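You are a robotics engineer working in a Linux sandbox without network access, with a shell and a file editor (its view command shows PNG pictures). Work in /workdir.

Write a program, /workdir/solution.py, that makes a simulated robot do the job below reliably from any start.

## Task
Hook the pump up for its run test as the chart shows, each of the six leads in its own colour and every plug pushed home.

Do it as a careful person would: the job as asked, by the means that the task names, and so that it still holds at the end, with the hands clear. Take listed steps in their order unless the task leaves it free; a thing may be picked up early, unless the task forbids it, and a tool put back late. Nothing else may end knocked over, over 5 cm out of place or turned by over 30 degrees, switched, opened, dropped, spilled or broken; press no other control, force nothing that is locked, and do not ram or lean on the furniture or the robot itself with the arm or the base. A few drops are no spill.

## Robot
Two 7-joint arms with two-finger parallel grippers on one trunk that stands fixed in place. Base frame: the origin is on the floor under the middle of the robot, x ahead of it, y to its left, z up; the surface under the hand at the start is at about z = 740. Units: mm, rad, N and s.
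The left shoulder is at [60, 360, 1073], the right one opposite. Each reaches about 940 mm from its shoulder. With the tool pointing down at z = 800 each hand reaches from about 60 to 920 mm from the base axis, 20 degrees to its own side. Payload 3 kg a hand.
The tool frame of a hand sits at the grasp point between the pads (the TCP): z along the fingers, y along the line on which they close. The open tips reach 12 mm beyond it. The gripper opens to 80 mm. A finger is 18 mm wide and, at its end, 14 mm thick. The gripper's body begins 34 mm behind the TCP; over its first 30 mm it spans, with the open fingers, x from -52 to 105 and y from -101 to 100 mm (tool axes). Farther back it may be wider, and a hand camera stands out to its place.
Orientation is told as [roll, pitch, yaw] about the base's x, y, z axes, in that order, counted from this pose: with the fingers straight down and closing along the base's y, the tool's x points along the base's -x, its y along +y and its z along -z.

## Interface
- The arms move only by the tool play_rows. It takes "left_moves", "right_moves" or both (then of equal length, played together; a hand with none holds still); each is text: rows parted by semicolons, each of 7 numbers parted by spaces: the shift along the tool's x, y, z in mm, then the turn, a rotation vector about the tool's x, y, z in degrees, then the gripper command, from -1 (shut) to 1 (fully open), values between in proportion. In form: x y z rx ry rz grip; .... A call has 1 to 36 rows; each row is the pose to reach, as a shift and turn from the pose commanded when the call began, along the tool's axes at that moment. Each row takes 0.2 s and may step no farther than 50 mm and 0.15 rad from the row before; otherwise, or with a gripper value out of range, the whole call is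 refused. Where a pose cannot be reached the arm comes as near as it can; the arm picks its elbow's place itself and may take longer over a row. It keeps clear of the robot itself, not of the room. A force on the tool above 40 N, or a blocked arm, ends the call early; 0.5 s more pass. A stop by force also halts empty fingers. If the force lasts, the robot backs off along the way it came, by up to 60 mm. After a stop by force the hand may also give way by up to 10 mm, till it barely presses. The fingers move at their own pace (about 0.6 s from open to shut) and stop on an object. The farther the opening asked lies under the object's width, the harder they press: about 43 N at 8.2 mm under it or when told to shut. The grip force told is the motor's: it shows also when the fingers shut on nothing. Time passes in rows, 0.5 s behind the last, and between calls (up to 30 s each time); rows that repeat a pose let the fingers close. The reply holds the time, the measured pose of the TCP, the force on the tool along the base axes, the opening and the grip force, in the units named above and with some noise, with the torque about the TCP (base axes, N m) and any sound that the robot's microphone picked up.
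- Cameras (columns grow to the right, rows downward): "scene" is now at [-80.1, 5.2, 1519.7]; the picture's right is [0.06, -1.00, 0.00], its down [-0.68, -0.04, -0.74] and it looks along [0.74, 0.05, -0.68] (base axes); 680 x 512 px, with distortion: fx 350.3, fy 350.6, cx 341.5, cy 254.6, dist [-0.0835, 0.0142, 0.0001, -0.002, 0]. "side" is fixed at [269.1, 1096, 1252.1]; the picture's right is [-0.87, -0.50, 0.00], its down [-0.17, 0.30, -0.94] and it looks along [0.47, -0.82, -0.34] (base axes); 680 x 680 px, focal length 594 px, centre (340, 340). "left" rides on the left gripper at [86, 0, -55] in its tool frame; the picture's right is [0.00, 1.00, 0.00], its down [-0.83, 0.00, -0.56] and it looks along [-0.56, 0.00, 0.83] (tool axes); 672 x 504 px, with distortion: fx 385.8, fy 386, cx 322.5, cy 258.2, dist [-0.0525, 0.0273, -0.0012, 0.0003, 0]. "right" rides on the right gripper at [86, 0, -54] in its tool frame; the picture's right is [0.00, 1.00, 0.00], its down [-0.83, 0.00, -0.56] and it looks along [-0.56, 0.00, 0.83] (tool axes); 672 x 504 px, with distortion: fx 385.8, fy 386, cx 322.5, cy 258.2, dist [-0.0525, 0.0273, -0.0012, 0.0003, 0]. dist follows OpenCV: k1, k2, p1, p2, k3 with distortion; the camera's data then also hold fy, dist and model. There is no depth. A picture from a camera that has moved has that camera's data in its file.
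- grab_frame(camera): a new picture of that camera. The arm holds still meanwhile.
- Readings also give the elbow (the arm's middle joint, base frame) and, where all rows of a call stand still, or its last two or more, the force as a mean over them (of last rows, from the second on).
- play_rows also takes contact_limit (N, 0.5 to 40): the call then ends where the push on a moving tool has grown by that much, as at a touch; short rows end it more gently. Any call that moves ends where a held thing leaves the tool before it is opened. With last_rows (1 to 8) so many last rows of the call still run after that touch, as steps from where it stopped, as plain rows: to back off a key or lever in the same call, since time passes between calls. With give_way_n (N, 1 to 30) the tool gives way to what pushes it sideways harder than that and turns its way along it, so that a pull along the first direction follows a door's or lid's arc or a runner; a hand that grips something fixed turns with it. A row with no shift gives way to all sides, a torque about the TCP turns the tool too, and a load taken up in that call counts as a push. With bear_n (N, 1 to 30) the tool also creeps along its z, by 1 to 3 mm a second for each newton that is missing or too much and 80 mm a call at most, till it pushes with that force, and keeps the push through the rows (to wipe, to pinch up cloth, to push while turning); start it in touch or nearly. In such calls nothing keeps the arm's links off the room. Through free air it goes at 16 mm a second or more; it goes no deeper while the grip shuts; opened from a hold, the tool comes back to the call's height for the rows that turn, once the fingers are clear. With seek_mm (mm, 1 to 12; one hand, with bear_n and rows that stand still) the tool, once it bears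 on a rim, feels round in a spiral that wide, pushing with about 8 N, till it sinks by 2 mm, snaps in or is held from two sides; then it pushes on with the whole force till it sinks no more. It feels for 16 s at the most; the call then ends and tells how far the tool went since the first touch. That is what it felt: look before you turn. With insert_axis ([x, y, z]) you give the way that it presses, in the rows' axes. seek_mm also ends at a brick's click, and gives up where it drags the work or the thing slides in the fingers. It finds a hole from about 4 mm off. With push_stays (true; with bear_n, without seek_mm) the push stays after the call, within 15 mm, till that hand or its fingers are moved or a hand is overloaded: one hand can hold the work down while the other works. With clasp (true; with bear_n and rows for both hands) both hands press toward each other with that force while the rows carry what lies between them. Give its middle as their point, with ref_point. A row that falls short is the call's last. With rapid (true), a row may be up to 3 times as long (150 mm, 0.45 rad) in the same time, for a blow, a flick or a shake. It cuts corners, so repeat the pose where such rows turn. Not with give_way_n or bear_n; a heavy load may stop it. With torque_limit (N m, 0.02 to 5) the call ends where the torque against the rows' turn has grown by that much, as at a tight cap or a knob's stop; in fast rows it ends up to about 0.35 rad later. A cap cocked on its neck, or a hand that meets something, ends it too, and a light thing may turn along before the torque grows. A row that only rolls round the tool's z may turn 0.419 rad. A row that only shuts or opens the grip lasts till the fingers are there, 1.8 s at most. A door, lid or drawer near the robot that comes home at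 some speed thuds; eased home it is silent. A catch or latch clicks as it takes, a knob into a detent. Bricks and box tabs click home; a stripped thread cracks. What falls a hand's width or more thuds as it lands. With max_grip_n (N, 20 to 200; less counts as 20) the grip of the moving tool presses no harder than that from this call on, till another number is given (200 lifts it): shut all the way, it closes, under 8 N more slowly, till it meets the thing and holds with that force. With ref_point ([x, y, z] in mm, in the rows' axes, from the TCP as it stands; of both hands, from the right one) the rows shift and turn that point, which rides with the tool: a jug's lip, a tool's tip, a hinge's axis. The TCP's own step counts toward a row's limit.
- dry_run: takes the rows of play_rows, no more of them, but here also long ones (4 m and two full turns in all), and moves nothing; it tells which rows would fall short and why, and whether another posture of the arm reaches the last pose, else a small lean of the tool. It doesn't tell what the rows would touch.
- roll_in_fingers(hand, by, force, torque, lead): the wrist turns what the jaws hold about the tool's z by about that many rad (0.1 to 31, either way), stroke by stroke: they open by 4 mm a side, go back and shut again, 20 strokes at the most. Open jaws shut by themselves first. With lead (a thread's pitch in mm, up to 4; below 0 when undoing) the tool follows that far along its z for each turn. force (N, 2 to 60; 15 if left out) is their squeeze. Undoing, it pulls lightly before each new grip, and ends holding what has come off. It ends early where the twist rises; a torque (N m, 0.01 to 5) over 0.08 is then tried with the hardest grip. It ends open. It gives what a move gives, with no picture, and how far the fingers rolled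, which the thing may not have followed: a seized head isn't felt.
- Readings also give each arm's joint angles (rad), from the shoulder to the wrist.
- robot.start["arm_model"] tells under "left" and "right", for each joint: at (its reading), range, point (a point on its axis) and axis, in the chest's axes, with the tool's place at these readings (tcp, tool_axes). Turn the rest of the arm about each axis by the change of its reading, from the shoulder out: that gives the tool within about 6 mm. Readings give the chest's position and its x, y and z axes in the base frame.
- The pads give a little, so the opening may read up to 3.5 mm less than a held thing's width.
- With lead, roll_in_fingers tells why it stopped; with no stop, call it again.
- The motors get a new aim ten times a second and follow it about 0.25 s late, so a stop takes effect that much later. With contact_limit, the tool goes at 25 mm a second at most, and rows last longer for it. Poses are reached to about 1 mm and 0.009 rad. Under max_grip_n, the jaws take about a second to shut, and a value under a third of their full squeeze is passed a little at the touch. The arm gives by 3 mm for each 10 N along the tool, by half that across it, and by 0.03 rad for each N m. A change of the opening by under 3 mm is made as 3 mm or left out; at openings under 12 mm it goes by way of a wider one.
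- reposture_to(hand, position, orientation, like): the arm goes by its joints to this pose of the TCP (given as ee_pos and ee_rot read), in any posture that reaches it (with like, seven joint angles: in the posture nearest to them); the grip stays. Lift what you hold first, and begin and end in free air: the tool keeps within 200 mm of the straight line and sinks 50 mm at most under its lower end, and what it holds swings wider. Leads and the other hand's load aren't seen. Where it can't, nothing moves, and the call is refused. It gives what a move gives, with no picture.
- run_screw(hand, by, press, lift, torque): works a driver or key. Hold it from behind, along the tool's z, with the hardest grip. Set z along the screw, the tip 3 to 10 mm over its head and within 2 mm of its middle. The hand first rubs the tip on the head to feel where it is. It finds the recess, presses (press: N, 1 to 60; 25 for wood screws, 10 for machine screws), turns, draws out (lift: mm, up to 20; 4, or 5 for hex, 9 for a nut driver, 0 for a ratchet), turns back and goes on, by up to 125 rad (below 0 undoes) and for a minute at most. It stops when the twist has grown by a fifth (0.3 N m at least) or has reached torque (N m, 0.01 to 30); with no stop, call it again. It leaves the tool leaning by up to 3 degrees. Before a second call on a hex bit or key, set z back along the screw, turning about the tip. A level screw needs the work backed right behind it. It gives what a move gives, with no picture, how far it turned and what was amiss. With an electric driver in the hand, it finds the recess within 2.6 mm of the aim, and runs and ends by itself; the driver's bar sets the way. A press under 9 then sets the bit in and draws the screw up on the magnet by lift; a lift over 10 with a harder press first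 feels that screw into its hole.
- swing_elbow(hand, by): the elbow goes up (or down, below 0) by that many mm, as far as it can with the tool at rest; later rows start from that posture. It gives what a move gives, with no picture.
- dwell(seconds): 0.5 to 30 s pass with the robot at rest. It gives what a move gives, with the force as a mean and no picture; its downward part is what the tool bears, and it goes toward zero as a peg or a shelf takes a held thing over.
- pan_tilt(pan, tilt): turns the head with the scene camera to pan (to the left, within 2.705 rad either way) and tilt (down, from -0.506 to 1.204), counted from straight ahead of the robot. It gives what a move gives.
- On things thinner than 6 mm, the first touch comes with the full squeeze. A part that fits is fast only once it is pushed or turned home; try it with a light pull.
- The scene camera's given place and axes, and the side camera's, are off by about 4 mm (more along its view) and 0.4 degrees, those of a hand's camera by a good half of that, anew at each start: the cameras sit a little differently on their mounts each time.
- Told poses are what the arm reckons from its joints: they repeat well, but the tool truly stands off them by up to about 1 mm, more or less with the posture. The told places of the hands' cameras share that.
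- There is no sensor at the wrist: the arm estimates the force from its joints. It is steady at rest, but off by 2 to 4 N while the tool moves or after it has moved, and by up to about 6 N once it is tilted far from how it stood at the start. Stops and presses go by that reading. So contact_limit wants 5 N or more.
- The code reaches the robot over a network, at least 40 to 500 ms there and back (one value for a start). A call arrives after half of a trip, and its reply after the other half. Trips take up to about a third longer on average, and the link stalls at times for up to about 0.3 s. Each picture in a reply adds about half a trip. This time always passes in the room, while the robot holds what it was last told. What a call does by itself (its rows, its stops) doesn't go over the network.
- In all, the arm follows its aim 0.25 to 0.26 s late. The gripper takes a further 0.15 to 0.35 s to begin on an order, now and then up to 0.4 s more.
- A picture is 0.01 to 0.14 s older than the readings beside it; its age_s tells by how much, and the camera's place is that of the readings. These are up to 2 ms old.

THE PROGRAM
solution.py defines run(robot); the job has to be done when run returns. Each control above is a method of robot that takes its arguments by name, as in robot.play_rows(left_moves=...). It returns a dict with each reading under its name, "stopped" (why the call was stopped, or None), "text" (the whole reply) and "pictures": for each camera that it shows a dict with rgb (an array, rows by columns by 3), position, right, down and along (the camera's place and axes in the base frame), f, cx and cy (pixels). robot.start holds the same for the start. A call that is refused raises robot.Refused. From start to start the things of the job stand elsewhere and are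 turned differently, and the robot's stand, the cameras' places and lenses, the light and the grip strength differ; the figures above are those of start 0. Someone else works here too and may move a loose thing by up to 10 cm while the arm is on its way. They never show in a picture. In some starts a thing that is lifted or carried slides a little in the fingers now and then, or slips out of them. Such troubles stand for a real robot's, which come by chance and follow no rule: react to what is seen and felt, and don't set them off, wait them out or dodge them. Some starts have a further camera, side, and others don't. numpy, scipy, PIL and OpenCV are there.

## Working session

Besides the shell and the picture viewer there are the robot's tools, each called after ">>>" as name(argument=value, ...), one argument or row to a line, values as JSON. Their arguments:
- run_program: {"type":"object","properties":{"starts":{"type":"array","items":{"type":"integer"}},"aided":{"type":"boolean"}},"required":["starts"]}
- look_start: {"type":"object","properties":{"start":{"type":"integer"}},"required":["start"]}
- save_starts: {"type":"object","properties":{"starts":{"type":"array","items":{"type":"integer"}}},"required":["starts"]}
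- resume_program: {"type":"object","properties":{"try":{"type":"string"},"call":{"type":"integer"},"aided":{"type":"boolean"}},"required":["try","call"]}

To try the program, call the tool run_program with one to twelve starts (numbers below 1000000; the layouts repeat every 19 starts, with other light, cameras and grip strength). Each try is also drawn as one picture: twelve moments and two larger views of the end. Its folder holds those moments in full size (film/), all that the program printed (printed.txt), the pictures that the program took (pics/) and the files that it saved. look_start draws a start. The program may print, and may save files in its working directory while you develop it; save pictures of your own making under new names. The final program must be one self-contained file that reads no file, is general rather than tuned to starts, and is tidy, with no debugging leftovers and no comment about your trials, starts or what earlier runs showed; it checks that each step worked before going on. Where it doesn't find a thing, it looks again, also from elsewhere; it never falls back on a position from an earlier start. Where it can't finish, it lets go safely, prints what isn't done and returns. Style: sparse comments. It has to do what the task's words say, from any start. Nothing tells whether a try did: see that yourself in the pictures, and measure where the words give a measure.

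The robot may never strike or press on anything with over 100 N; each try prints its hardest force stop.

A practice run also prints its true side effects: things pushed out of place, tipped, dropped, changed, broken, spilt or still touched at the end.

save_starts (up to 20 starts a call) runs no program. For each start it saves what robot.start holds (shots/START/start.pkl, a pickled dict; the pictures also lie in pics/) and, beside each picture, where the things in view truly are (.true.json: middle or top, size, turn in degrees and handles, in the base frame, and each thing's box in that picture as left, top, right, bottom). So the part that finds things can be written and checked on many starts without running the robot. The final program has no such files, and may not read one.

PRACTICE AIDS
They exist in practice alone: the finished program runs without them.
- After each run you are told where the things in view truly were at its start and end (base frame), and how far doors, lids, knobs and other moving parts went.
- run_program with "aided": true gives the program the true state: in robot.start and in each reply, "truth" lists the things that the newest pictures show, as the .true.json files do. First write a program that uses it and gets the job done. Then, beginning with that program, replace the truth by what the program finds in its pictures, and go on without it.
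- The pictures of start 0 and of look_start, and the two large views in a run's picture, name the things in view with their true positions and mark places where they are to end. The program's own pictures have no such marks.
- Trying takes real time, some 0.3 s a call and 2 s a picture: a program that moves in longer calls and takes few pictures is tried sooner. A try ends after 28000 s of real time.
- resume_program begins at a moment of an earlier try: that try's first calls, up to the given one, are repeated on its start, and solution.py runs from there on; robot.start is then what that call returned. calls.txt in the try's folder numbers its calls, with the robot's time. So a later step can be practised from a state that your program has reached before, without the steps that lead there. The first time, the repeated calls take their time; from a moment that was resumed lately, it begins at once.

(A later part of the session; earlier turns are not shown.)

View /workdir/v/a.png

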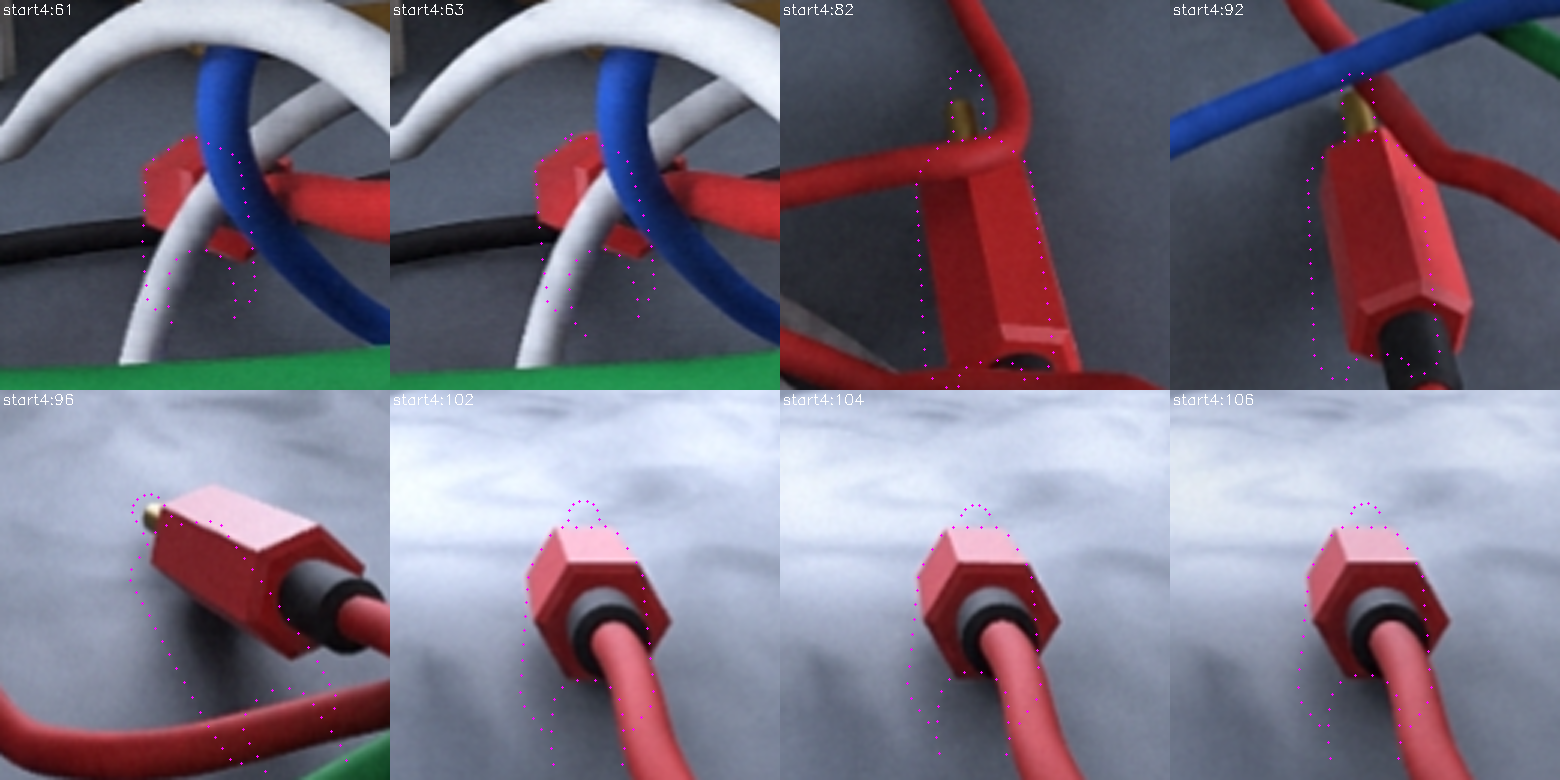

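```bash
cd /workdir && wc -l src/*.py && cat src/a_base.py src/b_fit.py
```

```text
  107 src/a_base.py
  296 src/b_fit.py
  182 src/c_arm.py
  241 src/d_bench.py
  184 src/e_grips.py
  208 src/f_hands.py
  415 src/g_job.py
   45 src/z_dev.py
 1678 total
"""Hook the pump up for its run test: six leads, twelve plugs, as the chart shows."""
from collections import Counter, namedtuple
from itertools import islice

import cv2
import numpy as np
from scipy import ndimage, sparse
from scipy.sparse.csgraph import dijkstra
from scipy.spatial import KDTree
from scipy.spatial.transform import Rotation

CHART = {
    "red": ("tester L", "pump U1"),
    "blue": ("tester N", "pump U2"),
    "green": ("tester PE", "pump PE"),
    "yellow": ("tester AUX", "capacitor C1"),
    "white": ("capacitor C2", "pump Z1"),
    "black": ("tester COM", "pump Z2"),
}
COLOURS = list(CHART)
BENCH_Z = 740.0
HANDS = {"left": 1, "right": -1}

# The rig's frame: on the bench under the middle of the socket row, x into the boxes, y to the left.
SOCKETS = {
    "tester AUX": 266, "tester COM": 228, "tester L": 190, "tester N": 152, "tester PE": 114,
    "capacitor C1": 19, "capacitor C2": -19,
    "pump U1": -114, "pump U2": -152, "pump Z1": -190, "pump Z2": -228, "pump PE": -266,
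}
SOCKET_Z, SOCKET_RADIUS = 42.0, 9.0
BOXES, BOX_DEPTH = ((87, 293, 142), (-51, 51, 107), (-293, -87, 107)), 130  # y from, y to, height

# A plug's frame: in the middle of its hexagonal body, x toward the pin.
BODY_HALF, BODY_RADIUS, BODY_FLAT, CHAMFER = 14.0, 6.9, 6.0, 1.0
PIN_TIP, PIN_RADIUS = 30.0, 2.0
BOOT_END, BOOT_RADIUS = -22.0, 3.5
CORD_RADIUS, CORD_LENGTH = 2.0, 510.0

# The hand, in tool axes.
PAD_HALF, PAD_TIP, PAD_TOP, PAD_THICK, PAD_STEP, FINGER_THICK = 8.8, 12.0, -6.0, 9.3, 0.9, 14.0
CAMERA_AT = (85.5, 0.0, -54.5)
TOOL_DOWN = np.diag([-1.0, 1.0, -1.0])
UP = np.array([0.0, 0.0, 1.0])


def vec(*values):
    return np.array(values, float)


def unit(v):
    return v / (np.linalg.norm(v, axis=-1, keepdims=True) + 1e-9)


def heading(direction):
    return np.degrees(np.arctan2(direction[1], direction[0]))


def toward(degrees):
    angle = np.radians(degrees)
    return np.stack([np.cos(angle), np.sin(angle), 0 * angle], -1)


def wrap(degrees):
    return (degrees + 180) % 360 - 180


def turned(yaw=0.0, pitch=0.0, roll=0.0):
    """Axes whose x has this heading and rises by pitch (degrees)."""
    return Rotation.from_euler("xyz", [roll, -pitch, yaw], degrees=True).as_matrix()


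def tool_axes(yaw, pitch):
    """The hand with its camera behind and its fingers slanting ahead by pitch."""
    return turned(yaw, pitch) @ TOOL_DOWN


class Pose(namedtuple("Pose", "p R")):
    def at(self, local):
        return np.asarray(local, float) @ self.R.T + self.p

    def local(self, points):
        return (np.asarray(points, float) - self.p) @ self.R

    def then(self, other):
        return Pose(self.at(other.p), self.R @ other.R)

    def inverse(self):
        return Pose(-self.p @ self.R, self.R.T)

    def moved(self, shift):
        return Pose(self.p + shift, self.R)

    def nudged(self, step):
        """Shifted by step[:3] and turned by step[3:], along its own axes."""
        return Pose(self.at(step[:3]), self.R @ Rotation.from_rotvec(step[3:]).as_matrix())

    def change_to(self, other):
        return np.append(self.local(other.p), Rotation.from_matrix(self.R.T @ other.R).as_rotvec())

    def swung(self, centre, rotvec):
        R = Rotation.from_rotvec(rotvec).as_matrix()
        return Pose(centre + R @ (self.p - centre), R @ self.R)


ORIGIN = Pose(np.zeros(3), np.eye(3))


# ---------------------------------------------------------------- pictures and model fitting

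def sample(image, uv):
    uv = np.asarray(uv, np.float32)
    return cv2.remap(image, uv[..., 0], uv[..., 1], cv2.INTER_LINEAR, borderMode=cv2.BORDER_REPLICATE)


def disc(diameter):
    return cv2.getStructuringElement(cv2.MORPH_ELLIPSE, (diameter, diameter))


def cuboid(x, y, z):
    return np.array([(a, b, c) for a in x for b in y for c in z], float)


def finger_parts(gap):
    """The convex parts of both fingers, as corner points in tool axes."""
    parts = []
    for side in (1, -1):
        tip = cuboid((-PAD_HALF, PAD_HALF), (0, FINGER_THICK), (PAD_TOP, PAD_TIP))
        shank = np.vstack([cuboid((-10, 10), (PAD_THICK, 16), (PAD_TOP,)), cuboid((-11, 11), (17, 27), (-25,))])
        root = cuboid((-11, 11), (11, 27), (-37, -25))
        parts += [(part + (0, gap / 2, 0)) * (1, side, 1) for part in (tip, shank, root)]
    return parts


class View:
    """A hand camera's picture, with the tool pose and finger gap at which it was taken."""

    def __init__(self, picture, frame, tool, gap, mount_error):
        self.rgb = picture["rgb"].astype(np.float32)
        self.size = vec(*self.rgb.shape[1::-1])
        self.axes = np.array([picture["right"], picture["down"], picture["along"]], float) @ frame.R
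        self.eye = frame.local(picture["position"]) + tool.R @ mount_error
        self.focal = vec(picture["f"], picture.get("fy", picture["f"]))
        self.centre = vec(picture["cx"], picture["cy"])
        self.dist = np.asarray(picture.get("dist", np.zeros(5)), float)
        self.tool, self.gap = tool, gap
        self.features = {}

    def project(self, points):
        c = (np.asarray(points, float) - self.eye) @ self.axes.T
        depth = np.maximum(c[..., 2], 1.0)
        x, y = np.clip(c[..., 0] / depth, -1.6, 1.6), np.clip(c[..., 1] / depth, -1.6, 1.6)
        k1, k2, p1, p2, k3 = self.dist
        r = x * x + y * y
        s = 1 + r * (k1 + r * (k2 + r * k3))
        bent = [x * s + 2 * p1 * x * y + p2 * (r + 2 * x * x), y * s + p1 * (r + 2 * y * y) + 2 * p2 * x * y]
        return np.stack(bent, -1) * self.focal + self.centre

    def on_level(self, uv, z):
        K = np.array([[self.focal[0], 0, self.centre[0]], [0, self.focal[1], self.centre[1]], [0, 0, 1]])
        x, y = cv2.undistortPoints(np.array([[uv]], float), K, self.dist).ravel()
        ray = vec(x, y, 1) @ self.axes
        return self.eye + ray * (z - self.eye[2]) / min(ray[2], -1e-3)

    def shows(self, uv, border=3):
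        return np.all((uv > border) & (uv < self.size - 1 - border), axis=-1)

    def fingers(self):
        return [self.project(self.tool.at(part)) for part in finger_parts(self.gap)]

    def feature(self, name):
        """A picture that is high where things have this colour."""
        if name.startswith("not "):
            return 0.5 * self.feature("black") - 0.7 * self.feature(name[4:])
        if name not in self.features:
            r, g, b = cv2.split(cv2.GaussianBlur(self.rgb, (0, 0), 0.6) / (self.rgb.mean() + 10))
            self.features[name] = {
                "red": lambda: r - np.maximum(g, b),
                "blue": lambda: (b - np.maximum(r, g)) * 1.5,
                "green": lambda: (g - np.maximum(r, b)) * 2,
                "yellow": lambda: np.minimum(r, 1.3 * g) - b,
                "white": lambda: np.minimum(np.minimum(r, g), b),
                "black": lambda: -np.maximum(np.maximum(r, g), b) * 1.6,
            }[name]().astype(np.float32)
        return self.features[name]


# Short straight edges in a model's frame, each with a point on its inner side and the colour there.
Edges = namedtuple("Edges", "start end inner colour")


def edges_along(corners, inner, colour, piece=4.0, measured_on=None):
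    lengths = np.linalg.norm(np.diff(corners if measured_on is None else measured_on, axis=0), axis=1)
    points = [corners[0]]
    for a, b, length in zip(corners, corners[1:], lengths):
        points += list(np.linspace(a, b, 1 + max(1, round(length / piece)))[1:])
    points = np.array(points)
    n = len(points) - 1
    return Edges(points[:-1], points[1:], np.tile(inner, (n, 1)), np.full(n, colour, object))


def joined(groups):
    return Edges(*(np.concatenate(parts) for parts in zip(*groups)))


def silhouette(view, pose, corners, colour, piece):
    uv = view.project(pose.at(corners)).astype(np.float32)
    kept = cv2.approxPolyDP(cv2.convexHull(uv), 0.4, True)[:, 0]
    order = [np.abs(uv - point).sum(1).argmin() for point in (*kept, kept[0])]
    return edges_along(corners[order], corners.mean(0), colour, piece, view.project(pose.at(corners[order])))


def unhidden(view, pose, edges, covers=(), margin=1.5):
    """The edges that lie in the picture, clear of the fingers and of these convex picture regions."""
    points = pose.at((edges.start + edges.end) / 2)
    uv = view.project(points)

    def clear_of(regions):
        hulls = [cv2.convexHull(region.astype(np.float32)) for region in regions]
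        return np.array([all(cv2.pointPolygonTest(h, p, True) < -margin for h in hulls) for p in uv.tolist()], bool)

    before_fingers = view.tool.local(points)[:, 0] > PAD_HALF - 2.5
    keep = view.shows(uv) & clear_of(covers) & (before_fingers | clear_of(view.fingers()))
    return Edges(*(part[keep] for part in edges))


def measure_edges(view, pose, edges, reach):
    """Where the picture has each edge: its place, its outward normal and its strength."""
    a, b, inner = (view.project(pose.at(part)) for part in edges[:3])
    middle = view.project(pose.at((edges.start + edges.end) / 2))
    normal = unit((b - a)[:, ::-1] * (1, -1))
    normal *= np.where(np.sum(normal * (middle - inner), 1) < 0, -1, 1)[:, None]
    offsets = np.arange(-reach - 1.5, reach + 1.6, 0.5)
    profile = np.zeros((len(a), len(offsets)))
    for colour in set(edges.colour):
        chosen = edges.colour == colour
        for t in (-0.3, -0.1, 0.1, 0.3):
            uv = (middle + t * (b - a))[chosen, None] + offsets[:, None] * normal[chosen, None]
            profile[chosen] += sample(view.feature(colour), uv) / 4
    drop, offsets = profile[:, :-4] - profile[:, 4:], offsets[2:-2]
    rows = np.arange(len(a))
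    best = 1 + np.argmax((drop * (1 - 0.3 * (offsets / reach) ** 2))[:, 1:-1], 1)
    before, peak, after = (drop[rows, best + k] for k in (-1, 0, 1))
    fine = np.clip((before - after) / np.minimum(2 * (before - 2 * peak + after), -1e-6), -1, 1)
    strength = np.where((peak >= 0.9 * before) & (peak >= 0.9 * after), np.clip((peak - 0.03) / 0.15, 0, 1), 0)
    return middle + (offsets[best] + 0.5 * fine)[:, None] * normal, normal, strength


def align(views, outline, pose, spread, reaches):
    """Fits a model's pose to the pictures' edges; returns it and the share of edges that agree.

    outline(view, pose) gives the visible edges; spread is how far (mm, degrees) the pose may be off.
    """
    spread = np.append(spread[:3], np.radians(spread[3:]))
    start, step, share = pose, np.zeros(6), 0.0
    for reach in reaches:
        pose, found = start.nudged(step), []
        for view in views:
            edges = outline(view, pose)
            if len(edges.start):
                found.append((view, (edges.start + edges.end) / 2, *measure_edges(view, pose, edges, reach)))
        if not found:
            return pose, 0.0

        def misses(trial):
            moved = start.nudged(trial)
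            return np.concatenate([np.sum((v.project(moved.at(m)) - uv) * n, 1) for v, m, uv, n, _ in found])

        strength = np.concatenate([f[4] for f in found])
        miss = misses(step)
        J = np.stack([(misses(step + 0.01 * e) - miss) / 0.01 for e in np.diag(spread)], 1)
        for scale in (reach, reach / 2, max(reach / 4, 0.6), max(reach / 5, 0.6)):
            weight = strength / (1 + (miss / scale) ** 2) ** 2 / 0.6 ** 2
            change = np.linalg.solve(J.T @ (J * weight[:, None]) + np.eye(6), -J.T @ (weight * miss) - step / spread)
            step = step + change * spread
            miss = misses(step)
        share = float(np.mean((strength > 0.2) & (np.abs(miss) < 1.3)))
    return start.nudged(step), share


def pad_outline(view, pose):
    """The borders between each dark pad and its light finger."""
    groups = []
    for side in (1, -1):
        y, inner = view.gap / 2 + PAD_THICK, vec(PAD_HALF - 3, view.gap / 2 + 3, PAD_TOP + 1) * (1, side, 1)
        for ends in (((PAD_HALF, y, PAD_TOP + 2), (PAD_HALF, y, PAD_TIP - 3)),
                     ((PAD_HALF - 2, y - PAD_STEP, PAD_TOP), (3 - PAD_HALF, y - PAD_STEP, PAD_TOP))):
            groups.append(edges_along(np.array(ends) * (1, side, 1), inner, "black", 2.0))
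    return joined(groups)


def ring(x, radius, count=12):
    angle = np.arange(count) * 2 * np.pi / count
    return np.stack([np.full(count, float(x)), radius * np.cos(angle), radius * np.sin(angle)], 1)


def mouth_of(socket):
    return vec(0, SOCKETS[socket], SOCKET_Z)


def box_of(socket):
    return next(box for box in BOXES if box[0] < SOCKETS[socket] < box[1])


def socket_edges(socket, upper_only):
    corners = ring(0, SOCKET_RADIUS / np.cos(np.pi / 16), 16) + mouth_of(socket)
    return edges_along(corners[1:8] if upper_only else np.vstack([corners, corners[:1]]), mouth_of(socket), "black")


def socket_spots(view, z):
    """Places at height z where the picture shows a dark disc of a socket's size."""
    dark = -np.log(cv2.GaussianBlur(view.rgb, (0, 0), 0.6).max(2) + 15)
    mask = (cv2.morphologyEx(dark, cv2.MORPH_TOPHAT, disc(41)) > 0.47).astype(np.uint8)
    spots = []
    for contour in cv2.findContours(mask, cv2.RETR_LIST, cv2.CHAIN_APPROX_NONE)[0]:
        area = cv2.contourArea(contour)
        if area < 30 or area < 0.85 * cv2.contourArea(cv2.convexHull(contour)):
            continue
        spot = view.on_level(contour.mean((0, 1)), z)
        expected = cv2.contourArea(view.project(spot + ring(0, SOCKET_RADIUS)).astype(np.float32))
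        if 0.6 * expected < area < 1.6 * expected:
            spots.append(spot)
    return spots


def find_rig(views, bench_z):
    """The rig's pose from the pattern of its sockets, or None."""
    spots = np.array([s for view in views for s in socket_spots(view, bench_z + SOCKET_Z)]).reshape(-1, 3)
    row = vec(*SOCKETS.values())
    best, rig = 6.5, None
    for a in spots:
        for b in spots:
            if np.linalg.norm(a - b) < 100 or abs(wrap(heading(a - b) - 90)) > 35:
                continue
            axes = turned(heading(a - b) - 90)
            local = (spots - a) @ axes
            for y in row:
                miss = np.hypot(local[:, :1], local[:, 1:2] + y - row).min(0)
                score = np.sum(np.maximum(1 - (miss / 11) ** 2, 0))
                if score > best:
                    best, rig = score, Pose(a - axes @ vec(0, y, SOCKET_Z), axes)
    return rig


def fit_rig(views, rig, sockets, spread, reaches, plugged=()):
    edges = joined([socket_edges(socket, socket in plugged) for socket in sockets])
    return align(views, lambda view, pose: unhidden(view, pose, edges, margin=3), rig, spread, reaches)


def plug_body():
    return np.vstack([ring(-BODY_HALF, BODY_RADIUS - CHAMFER, 6), ring(CHAMFER - BODY_HALF, BODY_RADIUS, 6),
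                      ring(BODY_HALF - CHAMFER / 2, BODY_RADIUS, 6), ring(BODY_HALF, BODY_RADIUS - CHAMFER / 2, 6)])


def rod(start, end, radius):
    return np.vstack([ring(start, radius), ring(end, radius)])


def plug_outline(colour):
    """Makes the outline function of a plug: body, boot and pin, each where the others leave it in sight."""
    body, boot = plug_body(), rod(BOOT_END, -BODY_HALF, BOOT_RADIUS)
    pin = np.vstack([rod(BODY_HALF, PIN_TIP - 1.5, PIN_RADIUS), ring(PIN_TIP, 0.7)])
    cord = rod(BOOT_END - 4, BOOT_END, CORD_RADIUS)

    def outline(view, pose):
        on_body, on_boot, on_pin, on_cord = (view.project(pose.at(part)) for part in (body, boot, pin, cord))
        from_behind = pose.local(view.eye)[0] < -BODY_HALF
        parts = (
            (body, colour, [on_boot, on_cord] if from_behind else [on_pin]),
            (boot, "black" if colour == "black" else "not " + colour,
             [on_cord] if from_behind and colour != "black" else [on_cord, on_body]),
            (pin, "yellow", [on_body]),
        )
        return joined([unhidden(view, pose, silhouette(view, pose, part, paint, 5.0), covers)
                       for part, paint, covers in parts])

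    return outline


def fit_black_from_behind(view, pose):
    """A black plug's sides may gleam, so its rear face gives its place and the outline beyond that its tilt."""
    rear = ring(CHAMFER - BODY_HALF, BODY_RADIUS, 6)

    def rear_outline(view, pose):
        return unhidden(view, pose, silhouette(view, pose, rear, "black", 5.0))

    def evidence(trial):
        edges = silhouette(view, trial, plug_body(), "black", 3.0)
        edges = unhidden(view, trial, edges, [view.project(trial.at(rear))])
        return np.sum(measure_edges(view, trial, edges, 1)[2] - 0.4) if len(edges.start) else 0

    pose, share = align([view], rear_outline, pose, vec(0.5, 0.5, 1.5, 4, 0.01, 0.01), (9, 5, 2, 2))
    tilts = np.arange(-14, 21)
    trials = [pose.swung(pose.at(rear.mean(0)), -np.radians(tilt) * view.tool.R[:, 1]) for tilt in tilts]
    scores = ndimage.gaussian_filter1d([evidence(trial) for trial in trials] - 0.25 * np.abs(tilts), 0.8)
    return (trials[np.argmax(scores)] if share > 0.3 else pose), share


def best_fit(view, colour, guesses, spread, reaches):
    """The best of the plug fits that begin at these poses; the first is preferred."""
    fits = [align([view], plug_outline(colour), guess, spread, reaches) for guess in guesses]
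    return max(fits, key=lambda fit: fit[1] + 0.04 * (fit is fits[0]))
```

```bash
cd /workdir && cat src/c_arm.py
```

```text
# ---------------------------------------------------------------- moving the arms

DEAD_HEADING = 137  # outward, degrees: a wrist can't turn through it


class Setback(Exception):
    """A step did not work; the job goes on with a fresh look."""


def padded(way, length):
    return list(way) + [way[-1]] * (length - len(way))


def camera_over(x, y, z, pitch):
    R = tool_axes(0, pitch)
    return Pose(vec(x, y, z) - R @ CAMERA_AT, R)


class Arm:
    def __init__(self, arms, name):
        self.arms, self.name, self.side = arms, name, HANDS[name]
        self.aim, self.opening = self.pose, self.gap
        self.easy_joints = self.reading("joint angles")
        self.mount_error = np.zeros(3)

    def reading(self, key):
        return self.arms.readings[f"{self.name}_{key}"]

    @property
    def pose(self):
        R = Rotation.from_euler("xyz", self.reading("ee_rot")).as_matrix() @ TOOL_DOWN
        return self.arms.frame.inverse().then(Pose(vec(*self.reading("ee_pos")), R))

    @property
    def gap(self):
        return self.reading("finger_gap")

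    @property
    def force(self):
        return vec(*self.reading("force")) @ self.arms.frame.R

    @property
    def rest(self):
        return self.arms.frame.inverse().then(camera_over(385, 450 * self.side, BENCH_Z + 400, 0))

    def look(self, reply=None):
        reply = reply or self.arms.robot.grab_frame(camera=self.name)
        return View(reply["pictures"][self.name], self.arms.frame, self.pose, self.gap, self.mount_error)

    def calibrate(self, reply=None):
        """Finds how far the camera sits off its given place, from where it sees the pads."""
        view = self.look(reply)
        seen, share = align([view], pad_outline, self.pose, vec(3, 3, 3, 0.01, 0.01, 0.01), (24, 12, 5, 2))
        if share > 0.8:
            self.mount_error = self.mount_error - self.pose.local(seen.p)
        return share > 0.8

    def angles(self, pose):
        """Roll, pitch and yaw, the yaw counted the way round that the wrist goes."""
        roll, pitch, yaw = Rotation.from_matrix(pose.R @ TOOL_DOWN).as_euler("xyz", degrees=True)
        return vec(roll, pitch, self.side * (DEAD_HEADING - (DEAD_HEADING - self.side * yaw) % 360))

    def rows_along(self, way, step, turn=8):
        rows, last = [], self.aim
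        for pose in way:
            shift, swing = pose.p - last.p, self.angles(pose) - self.angles(last)
            swing = wrap(swing) if abs(wrap(swing[2])) < 20 else swing
            count = int(np.ceil(max(np.linalg.norm(shift) / step, np.linalg.norm(swing) / turn, 1)))
            for share in np.arange(1, count + 1) / count:
                R = Rotation.from_euler("xyz", self.angles(last) + share * swing, degrees=True).as_matrix()
                rows.append(Pose(last.p + share * shift, R @ TOOL_DOWN))
            last = pose
        return rows

    def text(self, rows):
        changes = [self.aim.change_to(row) for row in rows]
        for before, change in zip(changes, changes[1:]):
            if np.linalg.norm(change[3:] - before[3:]) > np.pi:
                change[3:] -= 2 * np.pi * unit(change[3:])
        grip = min(self.opening / 40 - 1, 1)
        return "; ".join(" ".join(f"{v:.3f}" for v in (*c[:3], *np.degrees(c[3:]), grip)) for c in changes)

    def can_go(self, way):
        """Whether the arm could follow this way with the other one at rest."""
        if any(abs(wrap(self.side * self.angles(pose)[2] - DEAD_HEADING)) < 9 for pose in way):
            return False
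        idle = self.arms.other(self)
        aside = idle.rows_along([idle.rest], 400, 50)
        rows = [self.aim] * len(aside) + self.rows_along(way, 400, 50)
        reply = self.arms.robot.dry_run(**{f"{self.name}_moves": self.text(rows),
                                           f"{idle.name}_moves": idle.text(padded(aside, len(rows)))})
        return f"{self.name} hand would fall short" not in reply

    def untwist(self, pose):
        """Goes by its joints to this pose, in an easy posture."""
        pose = self.arms.frame.then(pose)
        self.arms.call("reposture_to", hand=self.name, position=pose.p.tolist(), like=self.easy_joints,
                       orientation=Rotation.from_matrix(pose.R @ TOOL_DOWN).as_euler("xyz").tolist())
        self.aim = self.pose

    def is_at(self, pose):
        miss = pose.change_to(self.pose)
        return np.linalg.norm(miss[:3]) < 4 and np.linalg.norm(miss[3:]) < 0.05

    def move(self, *way, opening=None, step=45, **options):
        """Goes through these poses; returns why it stopped short of the last, or None."""
        self.opening = self.opening if opening is None else opening
        return self.arms.move({self: way or [self.aim]}, step, **options)

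    def go(self, *way, **options):
        stopped = self.move(*way, **options)
        if stopped:
            raise Setback(stopped)

    def set_fingers(self, opening, **options):
        self.opening = opening
        self.arms.play({self: [self.aim]}, 45, **options)

    def touch_down(self, pose, beyond):
        """Sinks to this pose and feels a little beyond it; returns how far above it the hand came to rest."""
        self.go(pose.moved((0, 0, 17)), pose.moved((0, 0, 8)), step=13)
        for limit in (5, 8):
            self.move(pose.moved((0, 0, -beyond)), step=1.3, contact_limit=limit)
            if self.pose.p[2] < pose.p[2] + 2.5:
                break
        return self.pose.p[2] - pose.p[2]


class Arms:
    def __init__(self, robot):
        self.robot, self.readings = robot, robot.start
        self.frame = ORIGIN
        self.snapped = False
        self.both = [Arm(self, name) for name in HANDS]

    def __iter__(self):
        return iter(self.both)

    def work_in(self, frame):
        """From now on poses and pictures are told in this frame."""
        self.frame = self.frame.then(frame)
        for arm in self:
            arm.aim = frame.inverse().then(arm.aim)

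    def other(self, arm):
        return self.both[arm is self.both[0]]

    def call(self, tool, **arguments):
        self.readings = getattr(self.robot, tool)(**arguments)
        self.snapped |= "snap" in self.readings["text"]
        return self.readings["stopped"]

    def play(self, ways, step, **options):
        rows = {arm: arm.rows_along(way, step) for arm, way in ways.items()}
        length = max(map(len, rows.values()))
        for first in range(0, length, 36):
            batch = {arm: padded(way, length)[first:first + 36] for arm, way in rows.items()}
            stopped = self.call("play_rows", **{f"{a.name}_moves": a.text(r) for a, r in batch.items()}, **options)
            for arm, played in batch.items():
                arm.aim = arm.pose if stopped or "bear_n" in options else played[-1]
            if stopped:
                return stopped
        return None

    def move(self, ways, step=45, **options):
        """Moves the hands through free air, or until they touch; returns why they stopped short, or None."""
        for _ in range(2):
            stopped = self.play(ways, step, **options)
            if stopped or "contact_limit" in options or "bear_n" in options:
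                return stopped
            late = {}
            for arm, way in ways.items():
                if arm.is_at(arm.aim):
                    arm.aim = arm.aim.nudged(0.25 * arm.aim.change_to(arm.pose))
                else:
                    arm.aim, late[arm] = arm.pose, way[-1:]
            if not late:
                return None
            ways = late
        return "a hand fell short of its aim"
```

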